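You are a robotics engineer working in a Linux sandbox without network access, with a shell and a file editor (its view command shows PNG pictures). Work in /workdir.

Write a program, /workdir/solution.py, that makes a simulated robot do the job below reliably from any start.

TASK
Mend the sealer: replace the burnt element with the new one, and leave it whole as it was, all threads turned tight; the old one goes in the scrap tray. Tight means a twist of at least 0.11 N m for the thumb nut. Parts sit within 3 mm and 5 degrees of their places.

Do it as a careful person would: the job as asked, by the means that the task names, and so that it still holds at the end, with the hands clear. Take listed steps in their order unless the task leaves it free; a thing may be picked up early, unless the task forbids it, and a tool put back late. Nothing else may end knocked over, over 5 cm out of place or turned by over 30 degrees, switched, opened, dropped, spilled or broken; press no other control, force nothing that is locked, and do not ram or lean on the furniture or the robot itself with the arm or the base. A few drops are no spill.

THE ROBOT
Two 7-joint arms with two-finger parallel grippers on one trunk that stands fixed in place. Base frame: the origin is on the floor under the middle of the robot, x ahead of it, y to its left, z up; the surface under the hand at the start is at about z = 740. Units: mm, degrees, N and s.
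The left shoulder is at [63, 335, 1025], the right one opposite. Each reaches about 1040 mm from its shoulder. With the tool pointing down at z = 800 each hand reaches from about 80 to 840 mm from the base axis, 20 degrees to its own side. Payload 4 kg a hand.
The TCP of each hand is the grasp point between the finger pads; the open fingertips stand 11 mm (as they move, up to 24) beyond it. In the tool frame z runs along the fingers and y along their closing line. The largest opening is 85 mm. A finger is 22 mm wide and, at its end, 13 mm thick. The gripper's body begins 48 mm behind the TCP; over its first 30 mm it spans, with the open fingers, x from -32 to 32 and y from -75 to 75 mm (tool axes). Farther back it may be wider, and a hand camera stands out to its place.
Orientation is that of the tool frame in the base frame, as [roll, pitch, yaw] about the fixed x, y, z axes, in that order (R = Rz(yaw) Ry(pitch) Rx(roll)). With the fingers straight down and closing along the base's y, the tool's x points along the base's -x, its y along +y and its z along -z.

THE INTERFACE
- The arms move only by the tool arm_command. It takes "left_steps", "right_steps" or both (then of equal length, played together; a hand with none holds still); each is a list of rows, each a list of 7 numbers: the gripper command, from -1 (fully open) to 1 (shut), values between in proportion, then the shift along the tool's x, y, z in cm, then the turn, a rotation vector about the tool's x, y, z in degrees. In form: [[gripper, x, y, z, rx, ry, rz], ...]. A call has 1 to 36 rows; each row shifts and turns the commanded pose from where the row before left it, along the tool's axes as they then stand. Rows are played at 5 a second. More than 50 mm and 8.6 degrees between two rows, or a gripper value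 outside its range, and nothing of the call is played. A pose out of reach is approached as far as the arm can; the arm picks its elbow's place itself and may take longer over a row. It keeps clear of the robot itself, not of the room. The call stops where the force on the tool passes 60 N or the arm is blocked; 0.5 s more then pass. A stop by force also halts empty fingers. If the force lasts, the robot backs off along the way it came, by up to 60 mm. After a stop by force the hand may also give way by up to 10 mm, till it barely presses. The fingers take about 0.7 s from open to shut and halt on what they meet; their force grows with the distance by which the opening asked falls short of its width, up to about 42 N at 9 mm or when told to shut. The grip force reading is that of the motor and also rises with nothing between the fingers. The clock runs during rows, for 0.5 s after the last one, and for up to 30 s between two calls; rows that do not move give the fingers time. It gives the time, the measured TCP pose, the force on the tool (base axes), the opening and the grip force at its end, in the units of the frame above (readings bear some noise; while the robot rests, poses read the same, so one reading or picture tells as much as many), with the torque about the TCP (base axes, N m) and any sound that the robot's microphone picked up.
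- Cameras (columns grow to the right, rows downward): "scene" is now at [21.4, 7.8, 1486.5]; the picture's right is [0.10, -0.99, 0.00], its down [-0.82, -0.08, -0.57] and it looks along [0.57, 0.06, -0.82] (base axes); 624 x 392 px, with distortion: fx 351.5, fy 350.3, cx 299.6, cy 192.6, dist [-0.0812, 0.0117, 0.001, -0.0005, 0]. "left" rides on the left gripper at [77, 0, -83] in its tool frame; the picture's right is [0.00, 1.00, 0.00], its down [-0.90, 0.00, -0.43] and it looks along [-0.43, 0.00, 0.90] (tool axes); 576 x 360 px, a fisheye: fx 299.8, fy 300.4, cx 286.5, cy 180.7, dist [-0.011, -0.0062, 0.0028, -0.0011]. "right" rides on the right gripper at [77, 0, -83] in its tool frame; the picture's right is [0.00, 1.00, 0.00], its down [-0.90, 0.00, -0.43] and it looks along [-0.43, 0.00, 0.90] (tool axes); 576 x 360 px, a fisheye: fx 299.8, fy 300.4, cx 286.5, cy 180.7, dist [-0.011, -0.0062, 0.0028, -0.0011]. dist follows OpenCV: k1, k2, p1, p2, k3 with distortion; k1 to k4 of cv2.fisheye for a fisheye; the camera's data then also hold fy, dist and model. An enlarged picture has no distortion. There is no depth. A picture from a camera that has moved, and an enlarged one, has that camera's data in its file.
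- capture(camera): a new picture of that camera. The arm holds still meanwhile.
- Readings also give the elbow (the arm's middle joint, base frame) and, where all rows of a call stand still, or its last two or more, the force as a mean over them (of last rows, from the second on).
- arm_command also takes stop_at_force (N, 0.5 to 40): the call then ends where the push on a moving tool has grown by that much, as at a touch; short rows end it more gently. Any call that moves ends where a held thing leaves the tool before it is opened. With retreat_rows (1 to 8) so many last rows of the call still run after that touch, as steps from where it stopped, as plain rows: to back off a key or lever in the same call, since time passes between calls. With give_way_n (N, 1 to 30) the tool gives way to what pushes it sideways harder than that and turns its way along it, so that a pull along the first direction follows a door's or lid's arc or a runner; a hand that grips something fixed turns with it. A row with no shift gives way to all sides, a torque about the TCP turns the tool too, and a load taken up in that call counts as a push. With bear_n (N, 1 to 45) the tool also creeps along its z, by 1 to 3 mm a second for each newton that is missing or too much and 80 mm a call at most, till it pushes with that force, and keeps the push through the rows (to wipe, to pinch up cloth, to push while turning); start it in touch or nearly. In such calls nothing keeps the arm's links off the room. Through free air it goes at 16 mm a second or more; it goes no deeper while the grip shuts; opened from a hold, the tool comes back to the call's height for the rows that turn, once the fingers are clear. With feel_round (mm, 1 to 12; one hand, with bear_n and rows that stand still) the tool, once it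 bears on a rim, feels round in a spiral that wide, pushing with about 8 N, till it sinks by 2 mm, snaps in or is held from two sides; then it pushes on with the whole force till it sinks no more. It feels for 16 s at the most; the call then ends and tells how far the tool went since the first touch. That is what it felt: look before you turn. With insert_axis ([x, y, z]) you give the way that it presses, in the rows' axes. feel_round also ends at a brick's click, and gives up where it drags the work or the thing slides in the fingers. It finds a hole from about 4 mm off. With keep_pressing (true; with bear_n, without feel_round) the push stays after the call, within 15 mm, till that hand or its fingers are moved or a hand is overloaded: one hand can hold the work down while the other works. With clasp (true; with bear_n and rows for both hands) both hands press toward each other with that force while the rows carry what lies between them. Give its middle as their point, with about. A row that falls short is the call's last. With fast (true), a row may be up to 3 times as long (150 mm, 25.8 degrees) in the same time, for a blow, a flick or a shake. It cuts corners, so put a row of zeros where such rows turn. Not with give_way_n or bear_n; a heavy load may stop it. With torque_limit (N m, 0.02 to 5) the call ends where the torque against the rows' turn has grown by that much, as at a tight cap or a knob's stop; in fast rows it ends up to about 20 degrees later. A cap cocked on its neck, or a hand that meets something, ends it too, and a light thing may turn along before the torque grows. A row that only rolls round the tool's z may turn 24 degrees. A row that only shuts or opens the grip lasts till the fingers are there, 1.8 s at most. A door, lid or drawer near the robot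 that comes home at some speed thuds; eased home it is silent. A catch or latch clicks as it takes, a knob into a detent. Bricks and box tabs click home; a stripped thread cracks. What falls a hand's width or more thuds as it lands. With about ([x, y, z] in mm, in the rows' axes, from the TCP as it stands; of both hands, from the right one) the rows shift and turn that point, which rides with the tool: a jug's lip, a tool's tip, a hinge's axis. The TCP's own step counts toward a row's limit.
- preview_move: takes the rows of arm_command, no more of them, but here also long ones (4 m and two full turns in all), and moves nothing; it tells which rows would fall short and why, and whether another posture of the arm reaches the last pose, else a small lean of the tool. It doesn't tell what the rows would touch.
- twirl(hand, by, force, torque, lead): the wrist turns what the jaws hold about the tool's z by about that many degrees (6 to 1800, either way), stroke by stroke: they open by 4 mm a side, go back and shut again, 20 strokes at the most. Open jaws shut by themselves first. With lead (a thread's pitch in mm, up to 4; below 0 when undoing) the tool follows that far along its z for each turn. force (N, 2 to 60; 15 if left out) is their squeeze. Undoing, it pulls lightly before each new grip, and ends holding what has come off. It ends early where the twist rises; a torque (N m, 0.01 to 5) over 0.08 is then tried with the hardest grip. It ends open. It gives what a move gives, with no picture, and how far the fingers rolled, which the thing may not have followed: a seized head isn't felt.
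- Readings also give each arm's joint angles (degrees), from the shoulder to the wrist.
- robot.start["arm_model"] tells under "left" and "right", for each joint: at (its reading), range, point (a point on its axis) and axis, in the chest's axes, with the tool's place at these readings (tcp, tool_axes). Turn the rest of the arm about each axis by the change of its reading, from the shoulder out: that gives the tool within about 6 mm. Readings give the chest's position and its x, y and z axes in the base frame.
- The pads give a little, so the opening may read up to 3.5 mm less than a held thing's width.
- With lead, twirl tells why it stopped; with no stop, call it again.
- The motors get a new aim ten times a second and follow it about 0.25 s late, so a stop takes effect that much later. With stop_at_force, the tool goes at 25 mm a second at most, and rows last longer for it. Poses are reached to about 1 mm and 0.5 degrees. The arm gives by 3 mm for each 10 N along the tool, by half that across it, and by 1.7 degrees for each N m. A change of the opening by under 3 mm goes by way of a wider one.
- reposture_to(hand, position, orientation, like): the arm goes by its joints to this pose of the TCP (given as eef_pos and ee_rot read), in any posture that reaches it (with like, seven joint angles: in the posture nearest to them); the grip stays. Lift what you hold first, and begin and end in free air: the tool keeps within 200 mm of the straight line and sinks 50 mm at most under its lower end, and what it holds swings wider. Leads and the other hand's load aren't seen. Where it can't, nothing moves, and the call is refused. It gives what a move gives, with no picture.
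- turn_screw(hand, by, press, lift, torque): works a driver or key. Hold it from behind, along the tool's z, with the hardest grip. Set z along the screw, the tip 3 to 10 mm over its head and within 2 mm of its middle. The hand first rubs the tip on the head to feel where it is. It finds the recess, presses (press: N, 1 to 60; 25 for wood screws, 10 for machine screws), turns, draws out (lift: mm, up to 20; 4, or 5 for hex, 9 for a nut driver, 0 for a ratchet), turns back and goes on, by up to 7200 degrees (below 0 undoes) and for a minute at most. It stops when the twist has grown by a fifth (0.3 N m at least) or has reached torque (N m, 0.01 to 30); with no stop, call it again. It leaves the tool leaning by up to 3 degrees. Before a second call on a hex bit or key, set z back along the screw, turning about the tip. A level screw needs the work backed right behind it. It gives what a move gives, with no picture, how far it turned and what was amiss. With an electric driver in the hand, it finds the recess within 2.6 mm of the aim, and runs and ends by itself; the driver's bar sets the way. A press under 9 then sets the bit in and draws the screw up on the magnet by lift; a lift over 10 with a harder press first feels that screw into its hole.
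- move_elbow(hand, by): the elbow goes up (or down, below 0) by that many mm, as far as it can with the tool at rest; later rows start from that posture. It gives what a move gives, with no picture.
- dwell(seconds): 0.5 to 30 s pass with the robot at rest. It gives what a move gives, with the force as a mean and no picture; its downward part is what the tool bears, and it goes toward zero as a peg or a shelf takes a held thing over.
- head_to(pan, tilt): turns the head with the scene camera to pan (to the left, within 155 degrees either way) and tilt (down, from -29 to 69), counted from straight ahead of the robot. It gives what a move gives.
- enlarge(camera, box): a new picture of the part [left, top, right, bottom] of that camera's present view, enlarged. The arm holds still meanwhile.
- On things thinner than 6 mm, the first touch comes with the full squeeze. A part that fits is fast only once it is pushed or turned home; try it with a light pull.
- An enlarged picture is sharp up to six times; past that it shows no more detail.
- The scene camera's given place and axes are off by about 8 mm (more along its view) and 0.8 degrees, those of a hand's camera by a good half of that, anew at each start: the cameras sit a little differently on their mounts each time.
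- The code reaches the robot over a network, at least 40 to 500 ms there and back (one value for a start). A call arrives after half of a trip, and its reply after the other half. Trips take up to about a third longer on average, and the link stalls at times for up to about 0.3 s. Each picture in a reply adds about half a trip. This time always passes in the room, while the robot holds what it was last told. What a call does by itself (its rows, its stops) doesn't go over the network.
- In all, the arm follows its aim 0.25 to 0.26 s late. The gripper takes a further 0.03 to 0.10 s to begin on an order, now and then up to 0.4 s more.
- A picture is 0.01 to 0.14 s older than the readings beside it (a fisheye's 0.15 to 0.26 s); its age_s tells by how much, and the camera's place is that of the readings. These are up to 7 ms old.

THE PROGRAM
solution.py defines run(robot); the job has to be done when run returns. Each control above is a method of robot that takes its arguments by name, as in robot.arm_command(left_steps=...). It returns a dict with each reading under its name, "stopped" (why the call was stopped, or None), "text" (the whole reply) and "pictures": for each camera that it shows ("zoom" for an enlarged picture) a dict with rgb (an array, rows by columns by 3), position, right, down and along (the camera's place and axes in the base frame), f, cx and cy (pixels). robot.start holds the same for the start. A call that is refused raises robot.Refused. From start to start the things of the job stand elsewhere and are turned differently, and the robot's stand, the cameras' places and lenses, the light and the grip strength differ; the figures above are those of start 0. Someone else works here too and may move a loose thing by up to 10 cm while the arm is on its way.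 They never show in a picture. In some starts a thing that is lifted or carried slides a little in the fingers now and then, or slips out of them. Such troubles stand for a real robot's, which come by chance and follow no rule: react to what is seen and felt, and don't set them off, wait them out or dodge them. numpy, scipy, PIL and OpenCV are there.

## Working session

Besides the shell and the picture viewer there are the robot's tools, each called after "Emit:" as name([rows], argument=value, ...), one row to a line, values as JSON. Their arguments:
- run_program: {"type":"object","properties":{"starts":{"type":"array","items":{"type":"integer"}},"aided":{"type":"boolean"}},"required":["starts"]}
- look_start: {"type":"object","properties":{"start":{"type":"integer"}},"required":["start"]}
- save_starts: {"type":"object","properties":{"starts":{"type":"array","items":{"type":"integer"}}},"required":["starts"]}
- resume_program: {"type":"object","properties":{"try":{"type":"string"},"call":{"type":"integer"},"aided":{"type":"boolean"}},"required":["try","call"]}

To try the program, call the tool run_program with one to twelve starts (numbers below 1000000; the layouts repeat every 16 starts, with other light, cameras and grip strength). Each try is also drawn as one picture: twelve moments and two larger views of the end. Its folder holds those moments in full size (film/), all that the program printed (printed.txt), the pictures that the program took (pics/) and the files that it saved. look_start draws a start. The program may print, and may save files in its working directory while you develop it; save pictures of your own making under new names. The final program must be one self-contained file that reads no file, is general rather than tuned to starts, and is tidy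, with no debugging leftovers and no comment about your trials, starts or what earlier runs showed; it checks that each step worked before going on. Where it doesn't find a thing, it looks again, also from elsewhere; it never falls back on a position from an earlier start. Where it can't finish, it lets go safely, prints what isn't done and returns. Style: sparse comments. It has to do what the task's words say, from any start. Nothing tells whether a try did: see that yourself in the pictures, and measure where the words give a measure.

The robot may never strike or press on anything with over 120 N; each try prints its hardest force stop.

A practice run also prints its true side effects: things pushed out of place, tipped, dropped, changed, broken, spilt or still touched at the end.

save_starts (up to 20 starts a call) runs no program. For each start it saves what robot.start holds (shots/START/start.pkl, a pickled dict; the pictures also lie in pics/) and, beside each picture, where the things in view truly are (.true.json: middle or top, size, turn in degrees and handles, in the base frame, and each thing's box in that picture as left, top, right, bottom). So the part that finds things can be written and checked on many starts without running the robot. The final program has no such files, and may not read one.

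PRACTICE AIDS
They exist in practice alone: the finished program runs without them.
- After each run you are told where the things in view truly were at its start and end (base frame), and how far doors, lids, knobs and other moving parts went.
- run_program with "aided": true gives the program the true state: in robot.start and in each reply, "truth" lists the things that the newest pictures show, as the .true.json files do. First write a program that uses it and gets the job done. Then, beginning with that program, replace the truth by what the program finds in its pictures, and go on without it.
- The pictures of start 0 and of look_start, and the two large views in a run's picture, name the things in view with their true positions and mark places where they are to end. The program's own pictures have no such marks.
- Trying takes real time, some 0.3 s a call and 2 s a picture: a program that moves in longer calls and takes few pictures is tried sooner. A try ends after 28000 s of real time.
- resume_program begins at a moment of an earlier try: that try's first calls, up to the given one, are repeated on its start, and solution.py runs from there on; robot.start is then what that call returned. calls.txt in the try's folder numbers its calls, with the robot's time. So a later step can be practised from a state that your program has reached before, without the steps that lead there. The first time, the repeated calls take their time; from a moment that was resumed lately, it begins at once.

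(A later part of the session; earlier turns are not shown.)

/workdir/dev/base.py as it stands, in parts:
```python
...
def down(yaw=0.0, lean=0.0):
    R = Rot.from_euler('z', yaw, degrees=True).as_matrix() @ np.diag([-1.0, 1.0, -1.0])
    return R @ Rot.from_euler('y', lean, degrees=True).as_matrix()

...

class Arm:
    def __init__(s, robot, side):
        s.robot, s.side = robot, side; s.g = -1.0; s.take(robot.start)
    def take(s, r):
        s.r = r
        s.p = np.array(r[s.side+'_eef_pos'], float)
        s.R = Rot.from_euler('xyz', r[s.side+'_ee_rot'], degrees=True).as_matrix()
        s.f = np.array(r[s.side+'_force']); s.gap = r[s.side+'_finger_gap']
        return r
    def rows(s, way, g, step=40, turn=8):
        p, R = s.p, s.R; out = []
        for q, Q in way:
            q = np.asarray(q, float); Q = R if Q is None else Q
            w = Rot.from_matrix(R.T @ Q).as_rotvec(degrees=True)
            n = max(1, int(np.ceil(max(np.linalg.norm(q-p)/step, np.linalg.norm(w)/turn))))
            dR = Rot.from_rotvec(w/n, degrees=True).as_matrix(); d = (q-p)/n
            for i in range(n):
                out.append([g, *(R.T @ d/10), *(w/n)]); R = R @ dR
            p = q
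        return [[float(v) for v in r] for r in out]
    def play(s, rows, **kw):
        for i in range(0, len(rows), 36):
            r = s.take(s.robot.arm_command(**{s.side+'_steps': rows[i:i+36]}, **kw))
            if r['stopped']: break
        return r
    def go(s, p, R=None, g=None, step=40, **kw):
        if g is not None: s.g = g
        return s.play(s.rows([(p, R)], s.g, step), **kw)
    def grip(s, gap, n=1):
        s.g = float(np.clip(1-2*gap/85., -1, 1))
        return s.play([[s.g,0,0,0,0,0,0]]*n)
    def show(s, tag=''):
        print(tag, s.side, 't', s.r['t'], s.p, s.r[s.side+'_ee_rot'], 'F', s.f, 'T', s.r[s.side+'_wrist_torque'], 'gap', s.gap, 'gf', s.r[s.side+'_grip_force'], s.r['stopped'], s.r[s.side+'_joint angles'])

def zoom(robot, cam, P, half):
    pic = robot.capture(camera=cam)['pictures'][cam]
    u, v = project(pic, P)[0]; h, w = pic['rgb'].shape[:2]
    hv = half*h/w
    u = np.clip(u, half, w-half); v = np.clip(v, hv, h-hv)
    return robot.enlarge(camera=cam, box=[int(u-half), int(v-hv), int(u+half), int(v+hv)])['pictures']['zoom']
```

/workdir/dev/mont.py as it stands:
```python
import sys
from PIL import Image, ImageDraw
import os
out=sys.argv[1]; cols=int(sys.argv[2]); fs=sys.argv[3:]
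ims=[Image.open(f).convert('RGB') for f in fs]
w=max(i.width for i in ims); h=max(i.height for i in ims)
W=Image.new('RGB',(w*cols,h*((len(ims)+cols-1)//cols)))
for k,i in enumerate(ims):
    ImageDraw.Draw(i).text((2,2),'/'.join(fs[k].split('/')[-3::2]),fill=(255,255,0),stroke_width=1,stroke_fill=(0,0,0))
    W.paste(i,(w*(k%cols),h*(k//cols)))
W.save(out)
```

Emit:
run_program(starts=[0])

```text
start 0: the program ran to its end; ended at 130 s after 97 calls; force stops 0; side effects: none; picture: runs/004_start0/film.png
truly, at the start (base frame, mm): new element middle [385.0, 175.0, 756.0], turned -90.0 degrees; element cover middle [572.0, -10.0, 805.0], turned -90.0 degrees; thumb nut middle [584.0, 94.0, 818.0], turned -90.0 degrees; cover clip middle [559.0, 40.0, 810.0], turned -90.0 degrees; thumb nut middle [584.0, -114.0, 818.0], turned -90.0 degrees; cover clip middle [559.0, -60.0, 810.0], turned -90.0 degrees; burnt element middle [584.0, -10.0, 808.0], turned -90.0 degrees; scrap tray top [385.0, -155.0, 744.0], turned -90.0 degrees; scrap tray middle [385.0, -155.0, 752.0], turned -90.0 degrees
truly, at the end (base frame, mm): new element middle [385.0, 175.0, 756.0], turned -90.0 degrees; element cover middle [572.0, -10.0, 805.0], turned -90.0 degrees; thumb nut middle [584.0, 94.0, 818.0], turned -90.0 degrees; cover clip middle [559.0, 40.0, 810.0], turned -90.0 degrees; thumb nut middle [584.0, -114.0, 818.0], turned -90.0 degrees; cover clip middle [559.0, -60.0, 810.0], turned -90.0 degrees; burnt element middle [584.0, -10.0, 808.0], turned -90.0 degrees; scrap tray top [385.0, -155.0, 744.0], turned -90.0 degrees; scrap tray middle [385.0, -155.0, 752.0], turned -90.0 degrees; chopstick bundle middle [474.0, -408.0, 752.0],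 turned -89.0 degrees; chopstick bundle middle [483.0, -464.0, 752.0], turned -91.0 degrees; chopstick bundle middle [474.0, -524.0, 752.0], turned -90.0 degrees; chopstick bundle middle [485.0, -578.0, 752.0], turned -91.0 degrees; leaflet middle [818.0, -108.0, 873.0], turned -100.0 degrees; chopstick bundle middle [492.0, -637.0, 752.0], turned -89.0 degrees; hardboard flange middle [425.0, 490.0, 761.0], turned -90.0 degrees
ng as the tool got [43.3, 48.5, 49.7, 113.3, -54.1, 45.1, -51.0]
ght_finger_gap: 16.2
right_grip_force: 0.0
right_joint angles: [43.3, 48.5, 49.7, 113.3, -54.1, 45.1, -51.0]
right_elbow: [298.2, -114.9, 1297.4]
right joints allow a turn about the tool's z of: [140.0, -340.0]
chest position: [0.0, -0.0, 1024.5]
chest axes: [[1.0, 0.0, 0.0], [0.0, 1.0, 0.0], [0.0, 0.0, 1.0]]
head pan, tilt: [5.8, 55.2]
stopped in row 7 (right hand): the force on the tool changed by as much as was asked; the commanded pose now lies on the row's line, as far along as the tool got
dw right t 120.0 [ 470.2 -250.   764.4] [-180.0, 0.2, -89.9] F [-0.3 -0.6  0.5] T [0.01, 0.02, -0.01] gap 16.2 gf 0.1 None [43.3, 48.5, 49.6, 113.3, -54.1, 45.0, -51.0]
[ 470 -250  800] err [-0.6 -0.3  1.6] [ 0.2 -0.1  0.1] 121.3 [45.7, 44.6, 53.5, 112.4, -48.7, 49.0, -55.0] None
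grip right t 123.2 [ 469.4 -250.4  801.5] [-180.0, 0.2, -89.9] F [-0.1 -0.6 -0.3] T [0.01, -0.01, 0.02] gap 29.8 gf 0.0 None [45.7, 44.6, 53.5, 112.4, -48.7, 49.0, -55.0]
[ 470 -250  785] err [-0.4 -1.1  0.5] [0.1 0.  0.1] 124.1 [44.4, 46.2, 51.7, 112.8, -50.7, 47.2, -53.5] None
[ 470 -250  745] err [ 0.6 -0.8 18.4] [0.1 0.  0.1] 126.3 [42.8, 48.3, 48.9, 113.2, -53.6, 44.5, -51.4] stopped in row 7 (right hand): the force on the tool changed by as much as was asked; the commanded pose now lies on the row's line, as far along as the tool got
touch right t 126.3 [ 470.6 -250.8  763.4] [-180.0, 0.1, -89.9] F [ 0.  -0.4  1.3] T [0.01, 0.0, 0.01] gap 29.8 gf 0.1 stopped in row 7 (right hand): the force on the tool changed by as much as was asked; the commanded pose now lies on the row's line, as far along as the tool got [42.8, 48.3, 48.9, 113.2, -53.6, 44.5, -51.4]
ght_finger_gap: 29.8
right_grip_force: 0.1
right_joint angles: [42.8, 48.3, 48.9, 113.2, -53.6, 44.5, -51.4]
right_elbow: [296.0, -119.1, 1301.7]
right joints allow a turn about the tool's z of: [140.0, -340.0]
chest position: [0.0, -0.0, 1024.5]
chest axes: [[1.0, 0.0, 0.0], [0.0, 1.0, 0.0], [0.0, 0.0, 1.0]]
head pan, tilt: [5.8, 55.2]
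stopped in row 7 (right hand): the force on the tool changed by as much as was asked; the commanded pose now lies on the row's line, as far along as the tool got
dw right t 128.0 [ 470.5 -251.8  763.6] [-180.0, 0.2, -89.9] F [ 0.   0.1 -0.4] T [0.0, 0.03, 0.02] gap 29.8 gf 0.1 None [42.6, 48.3, 48.9, 113.3, -53.6, 44.5, -51.2]
[ 470 -250  800] err [ 1.6 -1.5  0.9] [ 0.2 -0.1  0.1] 129.3 [45.0, 44.5, 52.7, 112.0, -48.2, 48.7, -55.3] None
```

```bash
cd /workdir; cat runs/004_start0/printed.txt | cut -c1-250
```

```text
[ 480 -100  900] err [-0.1  0.   1.6] [ 0.1 -0.1 -0.1] 10.5 [65.0, 42.6, 62.2, 94.2, -40.2, 68.4, -83.4] None
[ 480. -100.  900.] err [0.  0.1 1.7] [0.2 0.  0.1] 11.8 [64.9, 42.6, 62.2, 94.1, -40.2, 68.4, -83.2] None
[ 480.3 -100.   900. ] err [0.7 0.4 1.6] [0.1 0.  0.1] 13.0 [64.7, 42.7, 62.1, 93.9, -40.2, 68.5, -83.2] None
[ 480.6 -100.   900. ] err [0.4 0.2 0.6] [0.1 0.  0.1] 14.1 [64.7, 42.7, 62.0, 94.0, -40.3, 68.3, -83.1] None
[ 480.9 -100.   900. ] err [0.1 0.3 0.7] [0.1 0.  0.1] 15.2 [64.7, 42.7, 62.0, 94.0, -40.3, 68.3, -83.1] None
[ 481.2 -100.   900. ] err [-0.2  0.3  0.7] [0.1 0.  0.1] 16.4 [64.7, 42.7, 62.0, 94.0, -40.3, 68.3, -83.1] None
[ 481.5 -100.   900. ] err [-0.  -0.1  1.3] [0.2 0.  0.1] 17.5 [64.6, 42.7, 62.0, 94.0, -40.3, 68.4, -83.1] None
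[ 481.2 -100.   900. ] err [ 0.4 -0.2  1.4] [0.1 0.  0.1] 18.6 [64.6, 42.7, 62.0, 93.9, -40.3, 68.4, -83.1] None
[ 480.9 -100.   900. ] err [ 0.7 -0.2  1.4] [0.1 0.  0.1] 20.0 [64.6, 42.7, 62.0, 93.9, -40.3, 68.4, -83.1] None
[ 480.6 -100.   900. ] err [0.9 0.9 0.1] [0.1 0.  0.1] 21.1 [64.7, 42.8, 61.9, 93.9, -40.4, 68.3, -83.2] None
[ 480.3 -100.   900. ] err [1.2 0.8 1.4] [0.2 0.  0.1] 22.3 [64.7, 42.7, 62.0, 93.8, -40.3, 68.4, -83.3] None
[ 480. -100.  900.] err [ 1.7 -0.4  0.2] [0.1 0.  0.1] 23.4 [64.6, 42.8, 61.9, 94.0, -40.3, 68.3, -83.1] None
[ 481. -100.  900.] err [ 0.7 -0.3  0.3] [0.1 0.  0.1] 24.5 [64.6, 42.8, 61.9, 94.0, -40.3, 68.3, -83.1] None
[ 480. -100.  900.] err [ 0.6 -0.3  0.4] [0.2 0.  0.1] 25.7 [64.7, 42.7, 62.0, 94.2, -40.3, 68.2, -83.1] None
[ 483. -100.  900.] err [0.4 0.1 0.7] [0.1 0.  0.1] 26.8 [64.3, 42.9, 61.8, 93.6, -40.3, 68.5, -83.2] None
[ 480. -100.  900.] err [ 1.5 -0.1  1.4] [ 0.2 -0.1  0.1] 27.9 [64.6, 42.6, 62.0, 93.9, -40.2, 68.4, -83.2] None
[ 490. -100.  900.] err [ 0.7 -0.9  0.5] [0.1 0.  0.1] 29.1 [63.2, 43.5, 61.4, 92.3, -40.4, 69.1, -83.0] None
[ 480. -100.  900.] err [ 0.1 -0.7  0.6] [ 0.2 -0.1  0.1] 30.2 [64.7, 42.4, 61.8, 94.4, -40.1, 68.0, -83.2] None
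[480.  -99.7 900. ] err [ 0.1 -0.1  0.5] [0.1 0.  0.1] 31.3 [64.7, 42.5, 61.8, 94.2, -40.1, 68.1, -83.3] None
[480.  -99.4 900. ] err [-0.2  0.9  0.8] [0.2 0.  0.1] 32.5 [64.8, 42.5, 61.7, 94.1, -40.1, 68.1, -83.5] None
[480.  -99.1 900. ] err [-0.2  0.4  0.8] [0.1 0.  0.1] 33.6 [64.8, 42.5, 61.7, 94.1, -40.1, 68.1, -83.5] None
[480.  -98.8 900. ] err [-0.2  0.1  0.8] [0.2 0.  0.1] 34.7 [64.8, 42.5, 61.7, 94.1, -40.1, 68.1, -83.5] None
[480.  -98.5 900. ] err [-0.2 -0.2  0.8] [0.1 0.  0.1] 35.9 [64.8, 42.5, 61.7, 94.1, -40.1, 68.1, -83.5] None
[480.  -98.8 900. ] err [-0.2  0.1  0.8] [0.1 0.  0.1] 37.0 [64.8, 42.5, 61.7, 94.1, -40.1, 68.1, -83.5] None
[480.  -99.1 900. ] err [-0.2  0.4  0.8] [0.1 0.  0.1] 38.1 [64.8, 42.5, 61.7, 94.1, -40.1, 68.1, -83.5] None
[480.  -99.4 900. ] err [-0.2  0.7  0.8] [0.1 0.  0.1] 39.3 [64.8, 42.5, 61.7, 94.1, -40.1, 68.1, -83.5] None
[480.  -99.7 900. ] err [ 0.1 -0.3  0.6] [0.2 0.  0.1] 40.4 [64.7, 42.5, 61.7, 94.2, -40.0, 68.1, -83.3] None
[ 480. -100.  900.] err [0.1 0.  0.6] [0.1 0.  0.1] 41.5 [64.7, 42.5, 61.7, 94.2, -40.0, 68.1, -83.4] None
[480. -99. 900.] err [0.  0.  0.8] [0.1 0.  0.1] 42.7 [64.8, 42.5, 61.7, 94.1, -40.1, 68.1, -83.5] None
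[ 480. -100.  900.] err [ 0.  -0.1  0.5] [0.2 0.  0.1] 43.8 [64.7, 42.5, 61.7, 94.2, -40.0, 68.0, -83.4] None
[480. -97. 900.] err [-0.4 -0.2  0.8] [0.1 0.  0.1] 44.9 [64.9, 42.6, 61.7, 94.0, -40.1, 68.2, -83.7] None
[ 480. -100.  900.] err [-1.1 -0.5  1.1] [0.2 0.  0.1] 46.1 [64.8, 42.3, 61.7, 94.4, -40.0, 67.9, -83.4] None
[480. -90. 900.] err [ 0.2 -1.7  1. ] [0.1 0.  0.1] 47.2 [65.2, 42.9, 61.5, 93.3, -40.1, 68.5, -84.5] None
[ 480. -100.  900.] err [-0.2 -0.6  1.3] [0.2 0.  0.1] 48.3 [64.6, 42.3, 61.5, 94.3, -39.8, 67.9, -83.4] None
[ 480.  -100.   900.3] err [-0.2 -0.6  0.8] [0.1 0.  0.1] 49.4 [64.6, 42.3, 61.5, 94.3, -39.8, 68.0, -83.4] None
[ 480.  -100.   900.6] err [-0.2 -0.5  0.5] [0.2 0.  0.1] 50.6 [64.6, 42.3, 61.5, 94.3, -39.8, 68.0, -83.4] None
[ 480.  -100.   900.9] err [-0.2 -0.5  0.2] [0.1 0.  0.1] 51.7 [64.6, 42.3, 61.5, 94.3, -39.8, 68.0, -83.4] None
[ 480.  -100.   901.2] err [-0.2 -0.5 -0.1] [0.1 0.  0.1] 52.8 [64.6, 42.3, 61.5, 94.3, -39.8, 68.0, -83.4] None
[ 480.  -100.   901.5] err [-0.2 -0.5 -0.4] [0.1 0.  0.1] 54.0 [64.6, 42.3, 61.5, 94.3, -39.8, 68.0, -83.4] None
[ 480.  -100.   901.2] err [-0.2 -0.5 -0.1] [0.1 0.  0.1] 55.1 [64.6, 42.3, 61.5, 94.3, -39.8, 68.0, -83.4] None
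[ 480.  -100.   900.9] err [-0.2 -0.4  1.2] [0.2 0.  0.1] 56.2 [64.6, 42.2, 61.6, 94.2, -39.7, 68.1, -83.5] None
[ 480.  -100.   900.6] err [-0.1  0.6  1.4] [0.1 0.  0.1] 57.4 [64.7, 42.3, 61.6, 94.1, -39.8, 68.1, -83.6] None
[ 480.  -100.   900.3] err [-0.5 -0.2  1.3] [0.2 0.  0.1] 58.5 [64.7, 42.2, 61.5, 94.3, -39.8, 68.0, -83.5] None
[ 480. -100.  900.] err [-0.6 -0.2  1.4] [0.1 0.  0.1] 59.6 [64.7, 42.2, 61.5, 94.3, -39.8, 68.0, -83.5] None
[ 480. -100.  901.] err [-0.5 -0.1  1.5] [0.2 0.  0.1] 60.8 [64.7, 42.2, 61.6, 94.2, -39.7, 68.1, -83.6] None
[ 480. -100.  900.] err [-0.4  0.  -0.2] [0.1 0.  0.1] 61.9 [64.6, 42.4, 61.4, 94.4, -39.9, 67.8, -83.5] None
[ 480. -100.  903.] err [ 0.6 -0.1  0.6] [ 0.2 -0.1  0.1] 63.0 [64.6, 42.1, 61.6, 93.9, -39.6, 68.3, -83.7] None
[ 480. -100.  900.] err [ 0.9 -0.1  1.1] [0.1 0.  0.1] 64.2 [64.5, 42.3, 61.4, 94.1, -39.8, 68.0, -83.6] None
[ 480. -100.  910.] err [ 0.5 -0.1  1. ] [ 0.2 -0.1  0.1] 65.3 [65.2, 42.1, 63.0, 93.4, -39.7, 69.7, -83.5] None
[ 480. -100.  900.] err [ 0.6 -0.2  1.2] [0.1 0.  0.1] 66.4 [64.9, 42.8, 62.3, 94.1, -40.4, 68.5, -83.0] None
[ 493.7  -123.02  854.1 ] err [-0.4  -1.88  2.1 ] [0.2 0.  0.1] 68.0 [59.8, 45.9, 58.7, 97.3, -43.9, 62.7, -77.1] None
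[ 480. -100.  900.] err [-0.5 -2.6  1.5] [ 0.2 -0.1  0.1] 69.5 [64.5, 42.1, 61.5, 94.5, -39.7, 67.8, -83.2] None
[431.65 -68.67 941.28] err [-1.85 -2.93  2.02] [ 0.2 -0.1  0.1] 71.0 [75.7, 37.1, 67.0, 96.1, -36.1, 71.3, -90.6] None
[ 480. -100.  900.] err [-2.2 -2.3  0.4] [0.1 0.  0.1] 72.5 [64.9, 42.2, 61.9, 94.8, -40.0, 67.8, -83.0] None
[490.66 -77.05 904.36] err [-2.76 -0.55  0.34] [0.1 0.  0.1] 73.9 [64.9, 43.9, 61.2, 90.2, -40.3, 70.3, -86.3] None
[ 480. -100.  900.] err [-2.   0.  -0.1] [0.2 0.  0.1] 75.2 [64.8, 42.2, 61.4, 94.7, -39.8, 67.6, -83.5] None
[523.51 -68.41 850.27] err [-1.51 -2.09  1.23] [0.1 0.  0.1] 76.7 [59.8, 51.2, 57.5, 86.4, -45.4, 67.8, -84.2] None
[ 480. -100.  900.] err [-0.7 -2.3  2. ] [ 0.2 -0.1  0.1] 78.3 [64.7, 42.1, 61.8, 94.5, -39.8, 67.9, -83.2] None
[ 515.74 -146.64  922.97] err [-0.34 -1.96  2.73] [0.2 0.  0.1] 79.8 [57.3, 42.0, 62.8, 89.7, -38.8, 72.5, -78.3] None
[ 480. -100.  900.] err [-1.2 -0.5  0.2] [0.1 0.  0.1] 81.4 [65.0, 42.5, 62.1, 94.6, -40.2, 68.0, -83.1] None
[447.57 -63.68 904.15] err [-1.57 -0.12  1.95] [ 0.2 -0.1  0.1] 82.9 [71.9, 41.3, 63.0, 95.9, -39.5, 67.9, -88.8] None
[ 480. -100.  900.] err [-0.2 -0.1  1.8] [0.1 0.  0.1] 84.4 [64.6, 42.2, 61.4, 94.2, -39.7, 68.0, -83.6] None
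[ 459.97 -107.73  852.83] err [-0.27 -2.17  0.67] [0.2 0.  0.1] 85.6 [65.2, 44.3, 59.8, 102.0, -44.1, 60.5, -78.7] None
[ 480. -100.  910.] err [-0.2 -2.4  3.5] [ 0.2 -0.1  0.1] 86.9 [65.0, 41.3, 62.5, 93.5, -38.9, 69.4, -83.9] None
[ 480. -100.  900.] err [-0.1 -0.9  0.5] [0.1 0.  0.1] 89.0 [64.6, 42.4, 61.5, 94.3, -39.9, 67.9, -83.4] None
[442.43 -82.94 914.72] err [-1.03  0.04  2.08] [ 0.1 -0.2 -0. ] 90.1 [72.4, 39.2, 64.9, 98.0, -38.3, 67.9, -87.1] None
[ 480. -100.  910.] err [-1.1 -0.7  2.5] [0.1 0.1 0.1] 91.3 [65.1, 41.6, 62.6, 93.4, -39.1, 69.7, -83.9] None
[ 480. -100.  900.] err [ 0.7 -0.2  1.7] [0.1 0.  0.1] 93.4 [64.7, 42.5, 61.8, 94.0, -40.0, 68.3, -83.4] None
[ 491.54 -111.63  949.72] err [-0.04 -0.67  3.68] [0.1 0.  0.1] 95.3 [63.2, 39.1, 63.6, 88.5, -35.9, 75.0, -85.1] None
[ 480. -100.  910.] err [1.4 0.5 2.4] [ 0.2 -0.1  0.1] 97.2 [65.0, 41.9, 62.6, 93.0, -39.3, 69.8, -83.9] None
[ 480. -100.  900.] err [-0.8  0.   1.8] [0.1 0.  0.1] 99.3 [64.9, 42.4, 62.0, 94.3, -40.0, 68.2, -83.3] None
[528.08 -81.45 915.05] err [0.62 0.25 1.55] [-0.   0.1  0.1] 100.4 [59.0, 46.5, 59.9, 81.2, -40.4, 75.3, -86.8] None
[ 480. -100.  910.] err [0.8 0.3 1.1] [ 0.3 -0.2  0.1] 101.5 [65.1, 42.0, 62.8, 93.4, -39.8, 69.4, -83.5] None
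[ 480. -100.  900.] err [ 0.6 -0.7  0.8] [0.1 0.  0.1] 103.7 [64.8, 42.7, 62.2, 94.2, -40.3, 68.3, -83.0] None
[ 470 -250  860] err [ 0.8 -0.4  1. ] [ 0.4 -0.  -0. ] 105.2 [49.8, 39.3, 60.2, 109.1, -41.5, 56.8, -60.3] None
grip right t 106.9 [ 471.1 -249.9  860.8] [-179.9, 0.2, -89.9] F [ 0.8 -0.4 -0.2] T [0.02, 0.01, 0.03] gap 0.0 gf 29.9 None [50.0, 39.4, 60.3, 109.0, -41.5, 56.7, -60.5]
[ 470 -250  785] err [ 1.9 -0.2  0.4] [0.2 0.1 0.1] 108.1 [44.4, 46.4, 51.7, 112.3, -50.6, 47.5, -53.7] None
[ 470 -250  745] err [-0.3  1.  19. ] [0.1 0.  0.1] 110.3 [43.8, 48.9, 50.3, 113.4, -54.7, 45.5, -50.6] stopped in row 7 (right hand): the force on the tool changed by as much as was asked; the commanded pose now lies on the row's line, as far along 
touch right t 110.3 [ 469.7 -249.   764. ] [-180.0, 0.1, -89.9] F [ 0.5 -1.2  1. ] T [-0.02, -0.01, 0.0] gap 0.0 gf 30.0 stopped in row 7 (right hand): the force on the tool changed by as much as was asked; the commanded pose now lies on the row's li
ght_finger_gap: 0.0
right_grip_force: 30.0
right_joint angles: [43.8, 48.9, 50.3, 113.4, -54.7, 45.5, -50.6]
right_elbow: [294.6, -113.7, 1297.0]
right joints allow a turn about the tool's z of: [140.0, -340.0]
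chest position: [0.0, -0.0, 1024.5]
chest axes: [[1.0, 0.0, 0.0], [0.0, 1.0, 0.0], [0.0, 0.0, 1.0]]
head pan, tilt: [5.8, 55.2]
stopped in row 7 (right hand): the force on the tool changed by as much as was asked; the commanded pose now lies on the row's line, as far along as the tool got
dw right t 112.0 [ 469.9 -249.   764. ] [-180.0, 0.2, -89.9] F [0.1 0.  0. ] T [0.0, 0.04, 0.01] gap 0.0 gf 29.1 None [43.8, 48.9, 50.3, 113.4, -54.7, 45.4, -50.6]
[ 470 -250  800] err [-3.  -2.1 -0.3] [ 0.2 -0.1  0.1] 113.4 [45.9, 44.8, 54.0, 113.0, -49.5, 48.9, -53.9] None
grip right t 115.2 [ 467.  -252.2  799.6] [-180.0, 0.2, -89.9] F [0.3 0.2 0.3] T [0.02, 0.0, 0.0] gap 16.2 gf 0.1 None [45.9, 44.8, 54.0, 113.0, -49.5, 48.9, -53.9]
[ 470 -250  785] err [-1.4 -0.6  0.8] [0.2 0.  0.1] 116.1 [44.9, 46.4, 52.4, 113.0, -51.2, 47.5, -52.9] None
[ 470 -250  745] err [ 0.2  0.1 19.3] [0.1 0.  0.1] 118.3 [43.3, 48.5, 49.7, 113.3, -54.1, 45.1, -51.0] stopped in row 7 (right hand): the force on the tool changed by as much as was asked; the commanded pose now lies on the row's line, as far along 
touch right t 118.3 [ 470.2 -249.9  764.3] [-180.0, 0.1, -89.9] F [0.2 0.4 1.9] T [0.01, -0.01, 0.0] gap 16.2 gf 0.0 stopped in row 7 (right hand): the force on the tool changed by as much as was asked; the commanded pose now lies on the row's line, 
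ght_finger_gap: 16.2
right_grip_force: 0.0
right_joint angles: [43.3, 48.5, 49.7, 113.3, -54.1, 45.1, -51.0]
right_elbow: [298.2, -114.9, 1297.4]
right joints allow a turn about the tool's z of: [140.0, -340.0]
chest position: [0.0, -0.0, 1024.5]
chest axes: [[1.0, 0.0, 0.0], [0.0, 1.0, 0.0], [0.0, 0.0, 1.0]]
head pan, tilt: [5.8, 55.2]
stopped in row 7 (right hand): the force on the tool changed by as much as was asked; the commanded pose now lies on the row's line, as far along as the tool got
dw right t 120.0 [ 470.2 -250.   764.4] [-180.0, 0.2, -89.9] F [-0.3 -0.6  0.5] T [0.01, 0.02, -0.01] gap 16.2 gf 0.1 None [43.3, 48.5, 49.6, 113.3, -54.1, 45.0, -51.0]
[ 470 -250  800] err [-0.6 -0.3  1.6] [ 0.2 -0.1  0.1] 121.3 [45.7, 44.6, 53.5, 112.4, -48.7, 49.0, -55.0] None
grip right t 123.2 [ 469.4 -250.4  801.5] [-180.0, 0.2, -89.9] F [-0.1 -0.6 -0.3] T [0.01, -0.01, 0.02] gap 29.8 gf 0.0 None [45.7, 44.6, 53.5, 112.4, -48.7, 49.0, -55.0]
[ 470 -250  785] err [-0.4 -1.1  0.5] [0.1 0.  0.1] 124.1 [44.4, 46.2, 51.7, 112.8, -50.7, 47.2, -53.5] None
[ 470 -250  745] err [ 0.6 -0.8 18.4] [0.1 0.  0.1] 126.3 [42.8, 48.3, 48.9, 113.2, -53.6, 44.5, -51.4] stopped in row 7 (right hand): the force on the tool changed by as much as was asked; the commanded pose now lies on the row's line, as far along 
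touch right t 126.3 [ 470.6 -250.8  763.4] [-180.0, 0.1, -89.9] F [ 0.  -0.4  1.3] T [0.01, 0.0, 0.01] gap 29.8 gf 0.1 stopped in row 7 (right hand): the force on the tool changed by as much as was asked; the commanded pose now lies on the row's line
ght_finger_gap: 29.8
right_grip_force: 0.1
right_joint angles: [42.8, 48.3, 48.9, 113.2, -53.6, 44.5, -51.4]
right_elbow: [296.0, -119.1, 1301.7]
right joints allow a turn about the tool's z of: [140.0, -340.0]
chest position: [0.0, -0.0, 1024.5]
chest axes: [[1.0, 0.0, 0.0], [0.0, 1.0, 0.0], [0.0, 0.0, 1.0]]
head pan, tilt: [5.8, 55.2]
stopped in row 7 (right hand): the force on the tool changed by as much as was asked; the commanded pose now lies on the row's line, as far along as the tool got
dw right t 128.0 [ 470.5 -251.8  763.6] [-180.0, 0.2, -89.9] F [ 0.   0.1 -0.4] T [0.0, 0.03, 0.02] gap 29.8 gf 0.1 None [42.6, 48.3, 48.9, 113.3, -53.6, 44.5, -51.2]
[ 470 -250  800] err [ 1.6 -1.5  0.9] [ 0.2 -0.1  0.1] 129.3 [45.0, 44.5, 52.7, 112.0, -48.2, 48.7, -55.3] None
```

```bash
cd /workdir; python3 - <<'EOF'
s=open('dev/base.py').read()
i=s.index('class Arm:'); j=s.index('def zoom(')
s=s[:i]+'''class Arm:
    def __init__(s, robot, side):
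        s.robot, s.side = robot, side; s.take(robot.start); s.sync()
        s.g = float(np.clip(1-2*s.gap/85., -1, 1)) if s.r[side+'_grip_force']<3 else 1.0
    def take(s, r):
        s.r = r
        s.p = np.array(r[s.side+'_eef_pos'], float)
        s.R = Rot.from_euler('xyz', r[s.side+'_ee_rot'], degrees=True).as_matrix()
        s.f = np.array(r[s.side+'_force']); s.gap = r[s.side+'_finger_gap']
        return r
    def sync(s):
        s.cp, s.cR = s.p.copy(), s.R.copy()
    def rows(s, way, step=40, turn=8):
        p, R = s.cp, s.cR; out = []
        for q, Q in way:
            q = np.asarray(q, float); Q = R if Q is None else Q
            w = Rot.from_matrix(R.T @ Q).as_rotvec(degrees=True)
            n = max(1, int(np.ceil(max(np.linalg.norm(q-p)/step, np.linalg.norm(w)/turn))))
            dR = Rot.from_rotvec(w/n, degrees=True).as_matrix(); d = (q-p)/n
            for i in range(n):
                out.append([s.g, *(R.T @ d/10), *(w/n)]); R = R @ dR
            p = q
        s.cp, s.cR = p, R
        return [[float(v) for v in r] for r in out]
    def play(s, rows, **kw):
        for i in range(0, len(rows), 36):
            r = s.take(s.robot.arm_command(**{s.side+'_steps': rows[i:i+36]}, **kw))
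            if r['stopped']: s.sync(); break
        if 'bear_n' in kw or 'give_way_n' in kw: s.sync()
        return r
    def still(s,n=1): return [[s.g,0,0,0,0,0,0]]*n
    def go(s, p, R=None, step=40, rest=0, **kw):
        return s.play(s.rows([(p, R)], step)+s.still(rest), **kw)
    def way(s, way, step=40, rest=0, **kw):
        return s.play(s.rows(way, step)+s.still(rest), **kw)
    def fine(s, p, R=None, tol=0.4, n=8):
        R = s.cR if R is None else R
        for i in range(n):
            e = p-s.p; w=Rot.from_matrix(R@s.R.T).as_rotvec()
            if np.hypot(*e[:2])<tol and abs(e[2])<2*tol: break
            s.go(s.cp+0.6*e, Rot.from_rotvec(0.7*w).as_matrix()@s.cR, rest=1)
        return i
    def grip(s, gap, n=1):
        s.g = float(np.clip(1-2*gap/85., -1, 1))
        return s.play(s.still(n))
    def show(s, tag=''):
        extra=[l for l in s.r['text'].split('\\n') if not l.startswith(('left','right_','t:','chest','head','right joints'))]
        print(tag, 't', s.r['t'], s.p, s.r[s.side+'_ee_rot'], 'F', s.f, 'T', s.r[s.side+'_wrist_torque'], 'gap', s.gap, 'gf', s.r[s.side+'_grip_force'], 'j7',s.r[s.side+'_joint angles'][6], extra)

'''+s[j:]
open('dev/base.py','w').write(s)
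EOF
cat dev/base.py > solution.py; cat >> solution.py <<'EOF'

def run(robot):
    np.set_printoptions(precision=2,suppress=True,linewidth=200)
    L, R = Arm(robot,'left'), Arm(robot,'right')
    L.go([300,400,1150], down())
    C=np.array([584.,-10,0]); V=lambda x,y,z: C+[x,y,z]
    def held(): robot.enlarge(camera='right',box=[216,180,356,320])
    def park(p,Q,ztouch):
        R.way([(R.cp*[1,1,0]+[0,0,880],None),(np.array([p[0],p[1],880]),Q),([p[0],p[1],ztouch+8],Q)],rest=1)
        R.go([p[0],p[1],ztouch-6],step=2,stop_at_force=3); R.show('parked')
        R.grip(R.gap+14); R.go(R.cp*[1,1,0]+[0,0,880])
    D=down(0); R.grip(34)
    for k,y in enumerate((-50,50)):
        R.go(V(-25.5,y,880),D); R.go(V(-25.5,y,848),rest=1); R.fine(V(-25.5,y,848),D)
        R.go(V(-25.5,y,828.5),step=4,rest=1); R.show('at clip')
        R.grip(0,2); R.show('gripped'); held()
        for i in range(7):
            R.go(R.cp+[0,0,2]); R.show('pull')
        R.go(R.cp+[0,0,20]); held()
        park(V(-110,-60+45*k,0),D,740+27.5)
        R.grip(34)
    robot.capture(camera='right')
    D=down(-270)
    R.way([(V(-60,0,900),down(-90)),(V(-60,0,900),down(-180)),(V(0,0,900),D)])
    R.grip(38)
    R.go(V(-0.5,0,845),rest=1); R.fine(V(-0.5,0,845),D); held()
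    R.go(V(-0.5,0,827),step=4,rest=1); R.show('at cover'); R.grip(0,2); R.show('gripped'); robot.capture(camera='right')
    for i in range(6):
        R.go(R.cp+[0,0,3]); R.show('pull')
    R.go(R.cp+[0,0,20]); robot.capture(camera='right'); robot.enlarge(camera='right',box=[166,60,406,300])
    park(V(-100,-200,0),D,740+29)
    robot.capture(camera='right')
    robot.enlarge(camera='scene', box=[255,135,395,210])
    R.grip(34)
    R.go(V(0,-104,880),D); R.go(V(0,-104,855),rest=1); R.fine(V(0,-104,855),D); held()
    R.go(V(0,-104,836.5),step=4,rest=1); R.show('at nut')
    for i in range(3):
        R.take(robot.twirl(hand='right',by=-360,force=40,lead=-0.8)); R.show('twirl'); held()
EOF
```

```text
(no output)
```

Emit:
run_program(starts=[0], aided=true)

```text
start 0: the program ran to its end; ended at 226 s after 96 calls; force stops 0; side effects: none; picture: runs/005_start0/film.png
truly, at the start (base frame, mm): new element middle [385.0, 175.0, 756.0], turned -90.0 degrees; element cover middle [572.0, -10.0, 805.0], turned -90.0 degrees; thumb nut middle [584.0, 94.0, 818.0], turned -90.0 degrees; cover clip middle [559.0, 40.0, 810.0], turned -90.0 degrees; thumb nut middle [584.0, -114.0, 818.0], turned -90.0 degrees; cover clip middle [559.0, -60.0, 810.0], turned -90.0 degrees; burnt element middle [584.0, -10.0, 808.0], turned -90.0 degrees; scrap tray top [385.0, -155.0, 744.0], turned -90.0 degrees; scrap tray middle [385.0, -155.0, 752.0], turned -90.0 degrees
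truly, at the end (base frame, mm): new element middle [385.0, 175.0, 756.0], turned -90.0 degrees; element cover middle [471.0, -208.0, 755.0], turned -90.0 degrees; thumb nut middle [584.0, 94.0, 818.0], turned -90.0 degrees; cover clip middle [476.0, -25.0, 749.0], turned -90.0 degrees; thumb nut middle [584.0, -114.0, 820.0], turned -90.0 degrees; cover clip middle [500.0, -139.0, 748.0], turned -36.0 degrees; burnt element middle [584.0, -10.0, 808.0], turned -90.0 degrees; scrap tray top [385.0, -155.0, 744.0], turned -90.0 degrees; scrap tray middle [385.0, -155.0, 752.0], turned -90.0 degrees; leaflet middle [818.0, -108.0, 873.0], turned -100.0 degrees; chopstick bundle middle [474.0, -408.0, 752.0], turned -89.0 degrees; chopstick bundle middle [483.0, -464.0, 752.0], turned -91.0 degrees; hardboard flange middle [425.0, 490.0, 761.0], turned -90.0 degrees; chopstick bundle middle [474.0, -524.0, 752.0], turned -90.0 degrees
 [-0.6 -0.3  0.3] T [-0.04, 0.03, 0.0] gap 15.9 gf 41.9 j7 143.4 []
pull t 62.9 [560.   41.1 843.2] [-180.0, 0.2, -179.8] F [ 0.3 -1.   0.3] T [0.02, -0.02, 0.03] gap 15.9 gf 42.6 j7 143.3 []
pull t 63.8 [560.5  40.  845.6] [-180.0, 0.3, -179.9] F [ 0.4 -0.6  0.9] T [-0.01, -0.01, -0.03] gap 15.9 gf 41.4 j7 143.4 []
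parked t 69.3 [477.9 -24.8 770.5] [-180.0, 0.2, -179.8] F [-0.3 -0.1  0.5] T [-0.01, 0.0, 0.01] gap 15.9 gf 41.8 j7 144.2 ["stopped in row 6 (right hand): the force on the tool changed by as much as was asked; the commanded pose now lies on the row's line, as far along as the tool got"]
at cover t 89.4 [583.1 -12.  827.1] [179.7, 0.0, -89.8] F [-0.5 -0.1  1.1] T [-0.01, 0.02, 0.0] gap 37.5 gf 0.1 j7 -91.8 []
gripped t 90.9 [583.2 -11.9 827.5] [179.8, 0.0, -89.8] F [-0.3  0.   0.1] T [-0.03, 0.04, 0.02] gap 22.7 gf 41.9 j7 -91.8 []
pull t 92.2 [583.2 -11.1 830.7] [179.8, 0.0, -89.8] F [ 1.5  1.1 -0.4] T [0.04, -0.03, -0.07] gap 22.7 gf 41.5 j7 -92.0 []
pull t 93.1 [583.3 -11.  834.2] [179.8, 0.0, -89.8] F [ 0.9  0.1 -0.4] T [-0.01, -0.02, -0.01] gap 22.7 gf 41.7 j7 -92.2 []
pull t 94.0 [583.4 -10.8 836.8] [179.8, -0.1, -89.8] F [ 0.4 -1.7 -0.7] T [-0.03, -0.02, 0.02] gap 22.7 gf 42.0 j7 -92.4 []
pull t 95.1 [582.9 -10.7 840.3] [179.8, 0.0, -89.8] F [-1.  -0.5  0.4] T [-0.01, 0.01, 0.01] gap 22.7 gf 42.0 j7 -92.4 []
pull t 96.1 [582.9 -10.8 843.1] [179.8, 0.0, -89.8] F [-0.1 -0.1 -0.2] T [0.02, 0.02, -0.04] gap 22.7 gf 41.9 j7 -92.2 []
pull t 97.0 [584.  -11.3 846.2] [179.8, 0.0, -89.8] F [ 1.1 -0.6 -0.5] T [-0.02, 0.0, -0.02] gap 22.7 gf 42.3 j7 -92.3 []
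parked t 102.9 [ 482.1 -210.4  777.7] [-179.5, 0.6, -90.3] F [-0.6 -0.6  1.6] T [0.09, -0.05, -0.01] gap 22.7 gf 41.6 j7 -54.9 ["stopped in row 3 (right hand): the force on the tool changed by as much as was asked; the commanded pose now lies on the row's line, as far along as the tool got"]
at nut t 116.1 [ 585.  -112.9  835. ] [179.8, -0.1, -90.2] F [-0.7  0.   1.4] T [0.01, -0.03, 0.0] gap 33.9 gf 0.1 j7 -78.8 []
twirl t 144.3 [ 584.  -114.1  835.7] [-179.9, -0.2, 89.8] F [-0.3 -0.8  1. ] T [0.01, 0.01, 0.04] gap 28.5 gf 0.1 j7 70.3 ['fingers rolled: -360.0', 'strokes: 3']
twirl t 184.7 [ 584.1 -113.9  836.2] [-179.7, -0.1, 90.2] F [ 0.6 -0.3 -0.5] T [0.01, -0.01, 0.01] gap 28.5 gf 0.0 j7 63.8 ['fingers rolled: -360.0', 'strokes: 4']
twirl t 226.0 [ 584.2 -114.1  837.3] [-179.7, 0.4, 90.2] F [ 0.1 -0.2  0.5] T [0.01, 0.03, 0.0] gap 28.5 gf 0.0 j7 59.9 ['fingers rolled: -360.0', 'strokes: 4']
```

```bash
cd /workdir; cat runs/005_start0/printed.txt | cut -c1-450; ls runs/005_start0/pics/*.png
```

```text
at clip t 18.7 [558.4 -59.2 827.5] [180.0, 0.0, 180.0] F [-0.3  0.   0.8] T [-0.01, -0.01, 0.01] gap 34.4 gf 0.1 j7 152.4 []
gripped t 20.4 [558.3 -60.2 828.5] [-179.9, 0.0, 180.0] F [-1.9 -3.1  1.2] T [-0.05, 0.01, 0.01] gap 15.8 gf 42.2 j7 152.4 []
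pull t 21.6 [558.3 -60.1 828.5] [-179.9, 0.0, 180.0] F [ 0.  -2.3 -1.2] T [-0.03, -0.06, -0.01] gap 15.8 gf 42.0 j7 152.4 []
pull t 22.6 [559.  -59.6 833.7] [180.0, 0.0, 180.0] F [-1.4 -1.9 -0.3] T [-0.01, 0.04, 0.0] gap 15.8 gf 41.3 j7 152.5 ['heard: pop']
pull t 23.5 [559.  -60.1 835. ] [-180.0, -0.2, 180.0] F [-2.8  0.8  0.1] T [0.03, 0.04, 0.0] gap 15.8 gf 42.1 j7 152.6 []
pull t 24.5 [559.3 -60.3 837.5] [180.0, 0.1, 180.0] F [ 1.4 -0.3  0.2] T [0.0, -0.02, 0.02] gap 15.8 gf 41.5 j7 152.4 []
pull t 25.4 [558.9 -60.3 838.2] [180.0, 0.0, 180.0] F [ 0.  -1.1 -0.7] T [0.03, 0.01, -0.01] gap 15.8 gf 41.7 j7 152.4 []
pull t 26.3 [559.  -60.2 841.2] [180.0, 0.0, 180.0] F [-0.7  0.   0.3] T [0.0, 0.0, 0.04] gap 15.8 gf 41.9 j7 152.4 []
pull t 27.2 [558.6 -59.3 843.1] [180.0, 0.0, 180.0] F [-0.2 -0.5 -0.1] T [0.01, -0.03, 0.04] gap 15.8 gf 41.8 j7 152.3 []
parked t 37.8 [476.5 -70.2 764.2] [180.0, 0.0, -180.0] F [-0.4  0.7  0.3] T [-0.01, 0.0, 0.01] gap 0.0 gf 33.7 j7 147.9 []
at clip t 55.2 [561.1  40.4 831.1] [180.0, 0.2, -179.8] F [-0.4 -0.3 -0.1] T [0.0, 0.01, 0.02] gap 33.9 gf 0.2 j7 143.5 []
gripped t 56.8 [561.1  40.  831.5] [180.0, 0.2, -179.9] F [-0.8 -0.6  0.8] T [-0.03, 0.01, 0.0] gap 15.9 gf 41.5 j7 143.5 []
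pull t 58.0 [561.   40.  831.5] [-180.0, 0.4, -179.9] F [ 1.7 -0.1 -1.9] T [0.0, -0.05, -0.03] gap 15.9 gf 42.1 j7 143.5 []
pull t 58.9 [561.   40.  831.5] [-180.0, 0.4, -179.9] F [ 3.5  0.7 -4.7] T [0.04, -0.07, -0.02] gap 15.9 gf 42.3 j7 143.4 []
pull t 60.1 [560.1  40.  838.2] [179.9, 0.3, -179.8] F [ 0.4 -0.2  1.5] T [0.0, -0.01, -0.03] gap 15.9 gf 41.7 j7 143.5 ['heard: pop']
pull t 61.0 [559.9  41.1 839.9] [-180.0, 0.2, -179.8] F [-0.6 -0.1 -0.4] T [0.02, 0.01, 0.0] gap 15.9 gf 42.3 j7 143.4 []
pull t 62.0 [560.5  39.7 841.4] [-180.0, 0.2, -179.8] F [-0.6 -0.3  0.3] T [-0.04, 0.03, 0.0] gap 15.9 gf 41.9 j7 143.4 []
pull t 62.9 [560.   41.1 843.2] [-180.0, 0.2, -179.8] F [ 0.3 -1.   0.3] T [0.02, -0.02, 0.03] gap 15.9 gf 42.6 j7 143.3 []
pull t 63.8 [560.5  40.  845.6] [-180.0, 0.3, -179.9] F [ 0.4 -0.6  0.9] T [-0.01, -0.01, -0.03] gap 15.9 gf 41.4 j7 143.4 []
parked t 69.3 [477.9 -24.8 770.5] [-180.0, 0.2, -179.8] F [-0.3 -0.1  0.5] T [-0.01, 0.0, 0.01] gap 15.9 gf 41.8 j7 144.2 ["stopped in row 6 (right hand): the force on the tool changed by as much as was asked; the commanded pose now lies on the row's line, as far along as the tool got"]
at cover t 89.4 [583.1 -12.  827.1] [179.7, 0.0, -89.8] F [-0.5 -0.1  1.1] T [-0.01, 0.02, 0.0] gap 37.5 gf 0.1 j7 -91.8 []
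gripped t 90.9 [583.2 -11.9 827.5] [179.8, 0.0, -89.8] F [-0.3  0.   0.1] T [-0.03, 0.04, 0.02] gap 22.7 gf 41.9 j7 -91.8 []
pull t 92.2 [583.2 -11.1 830.7] [179.8, 0.0, -89.8] F [ 1.5  1.1 -0.4] T [0.04, -0.03, -0.07] gap 22.7 gf 41.5 j7 -92.0 []
pull t 93.1 [583.3 -11.  834.2] [179.8, 0.0, -89.8] F [ 0.9  0.1 -0.4] T [-0.01, -0.02, -0.01] gap 22.7 gf 41.7 j7 -92.2 []
pull t 94.0 [583.4 -10.8 836.8] [179.8, -0.1, -89.8] F [ 0.4 -1.7 -0.7] T [-0.03, -0.02, 0.02] gap 22.7 gf 42.0 j7 -92.4 []
pull t 95.1 [582.9 -10.7 840.3] [179.8, 0.0, -89.8] F [-1.  -0.5  0.4] T [-0.01, 0.01, 0.01] gap 22.7 gf 42.0 j7 -92.4 []
pull t 96.1 [582.9 -10.8 843.1] [179.8, 0.0, -89.8] F [-0.1 -0.1 -0.2] T [0.02, 0.02, -0.04] gap 22.7 gf 41.9 j7 -92.2 []
pull t 97.0 [584.  -11.3 846.2] [179.8, 0.0, -89.8] F [ 1.1 -0.6 -0.5] T [-0.02, 0.0, -0.02] gap 22.7 gf 42.3 j7 -92.3 []
parked t 102.9 [ 482.1 -210.4  777.7] [-179.5, 0.6, -90.3] F [-0.6 -0.6  1.6] T [0.09, -0.05, -0.01] gap 22.7 gf 41.6 j7 -54.9 ["stopped in row 3 (right hand): the force on the tool changed by as much as was asked; the commanded pose now lies on the row's line, as far along as the tool got"]
at nut t 116.1 [ 585.  -112.9  835. ] [179.8, -0.1, -90.2] F [-0.7  0.   1.4] T [0.01, -0.03, 0.0] gap 33.9 gf 0.1 j7 -78.8 []
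twirl t 144.3 [ 584.  -114.1  835.7] [-179.9, -0.2, 89.8] F [-0.3 -0.8  1. ] T [0.01, 0.01, 0.04] gap 28.5 gf 0.1 j7 70.3 ['fingers rolled: -360.0', 'strokes: 3']
twirl t 184.7 [ 584.1 -113.9  836.2] [-179.7, -0.1, 90.2] F [ 0.6 -0.3 -0.5] T [0.01, -0.01, 0.01] gap 28.5 gf 0.0 j7 63.8 ['fingers rolled: -360.0', 'strokes: 4']
twirl t 226.0 [ 584.2 -114.1  837.3] [-179.7, 0.4, 90.2] F [ 0.1 -0.2  0.5] T [0.01, 0.03, 0.0] gap 28.5 gf 0.0 j7 59.9 ['fingers rolled: -360.0', 'strokes: 4']
runs/005_start0/pics/000_left.png
runs/005_start0/pics/000_right.png
runs/005_start0/pics/000_scene.png
runs/005_start0/pics/018_zoom.png
runs/005_start0/pics/028_zoom.png
runs/005_start0/pics/051_zoom.png
runs/005_start0/pics/061_zoom.png
runs/005_start0/pics/069_right.png
runs/005_start0/pics/078_zoom.png
runs/005_start0/pics/081_right.png
runs/005_start0/pics/090_right.png
runs/005_start0/pics/091_zoom.png
runs/005_start0/pics/098_right.png
runs/005_start0/pics/099_zoom.png
runs/005_start0/pics/107_zoom.png
runs/005_start0/pics/111_zoom.png
runs/005_start0/pics/114_zoom.png
runs/005_start0/pics/117_zoom.png
```

```bash
cd /workdir; P=runs/005_start0/pics; python3 dev/mont.py /tmp/a.png 4 $P/{018,028,061}_zoom.png $P/069_right.png $P/090_right.png $P/091_zoom.png $P/098_right.png $P/099_zoom.png $P/{107,111,114,117}_zoom.png; python3 -c "
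from PIL import Image
i=Image.open('/tmp/a.png'); i.resize((i.width*3//4,i.height*3//4),Image.LANCZOS).save('/tmp/a.png')"; sed -n 20,40p runs/005_start0/calls.txt
```

```text
20 25.4 s arm_command
21 26.3 s arm_command
22 27.2 s arm_command
23 28.2 s arm_command
24 28.4 s enlarge
25 30.6 s arm_command
26 37.8 s arm_command
27 38.9 s arm_command
28 40.2 s arm_command
29 41.5 s arm_command
30 43.1 s arm_command
31 44.2 s arm_command
32 45.3 s arm_command
33 46.5 s arm_command
34 47.6 s arm_command
35 48.8 s arm_command
36 49.9 s arm_command
37 51.0 s arm_command
38 52.2 s arm_command
39 53.3 s arm_command
40 55.2 s arm_command
```

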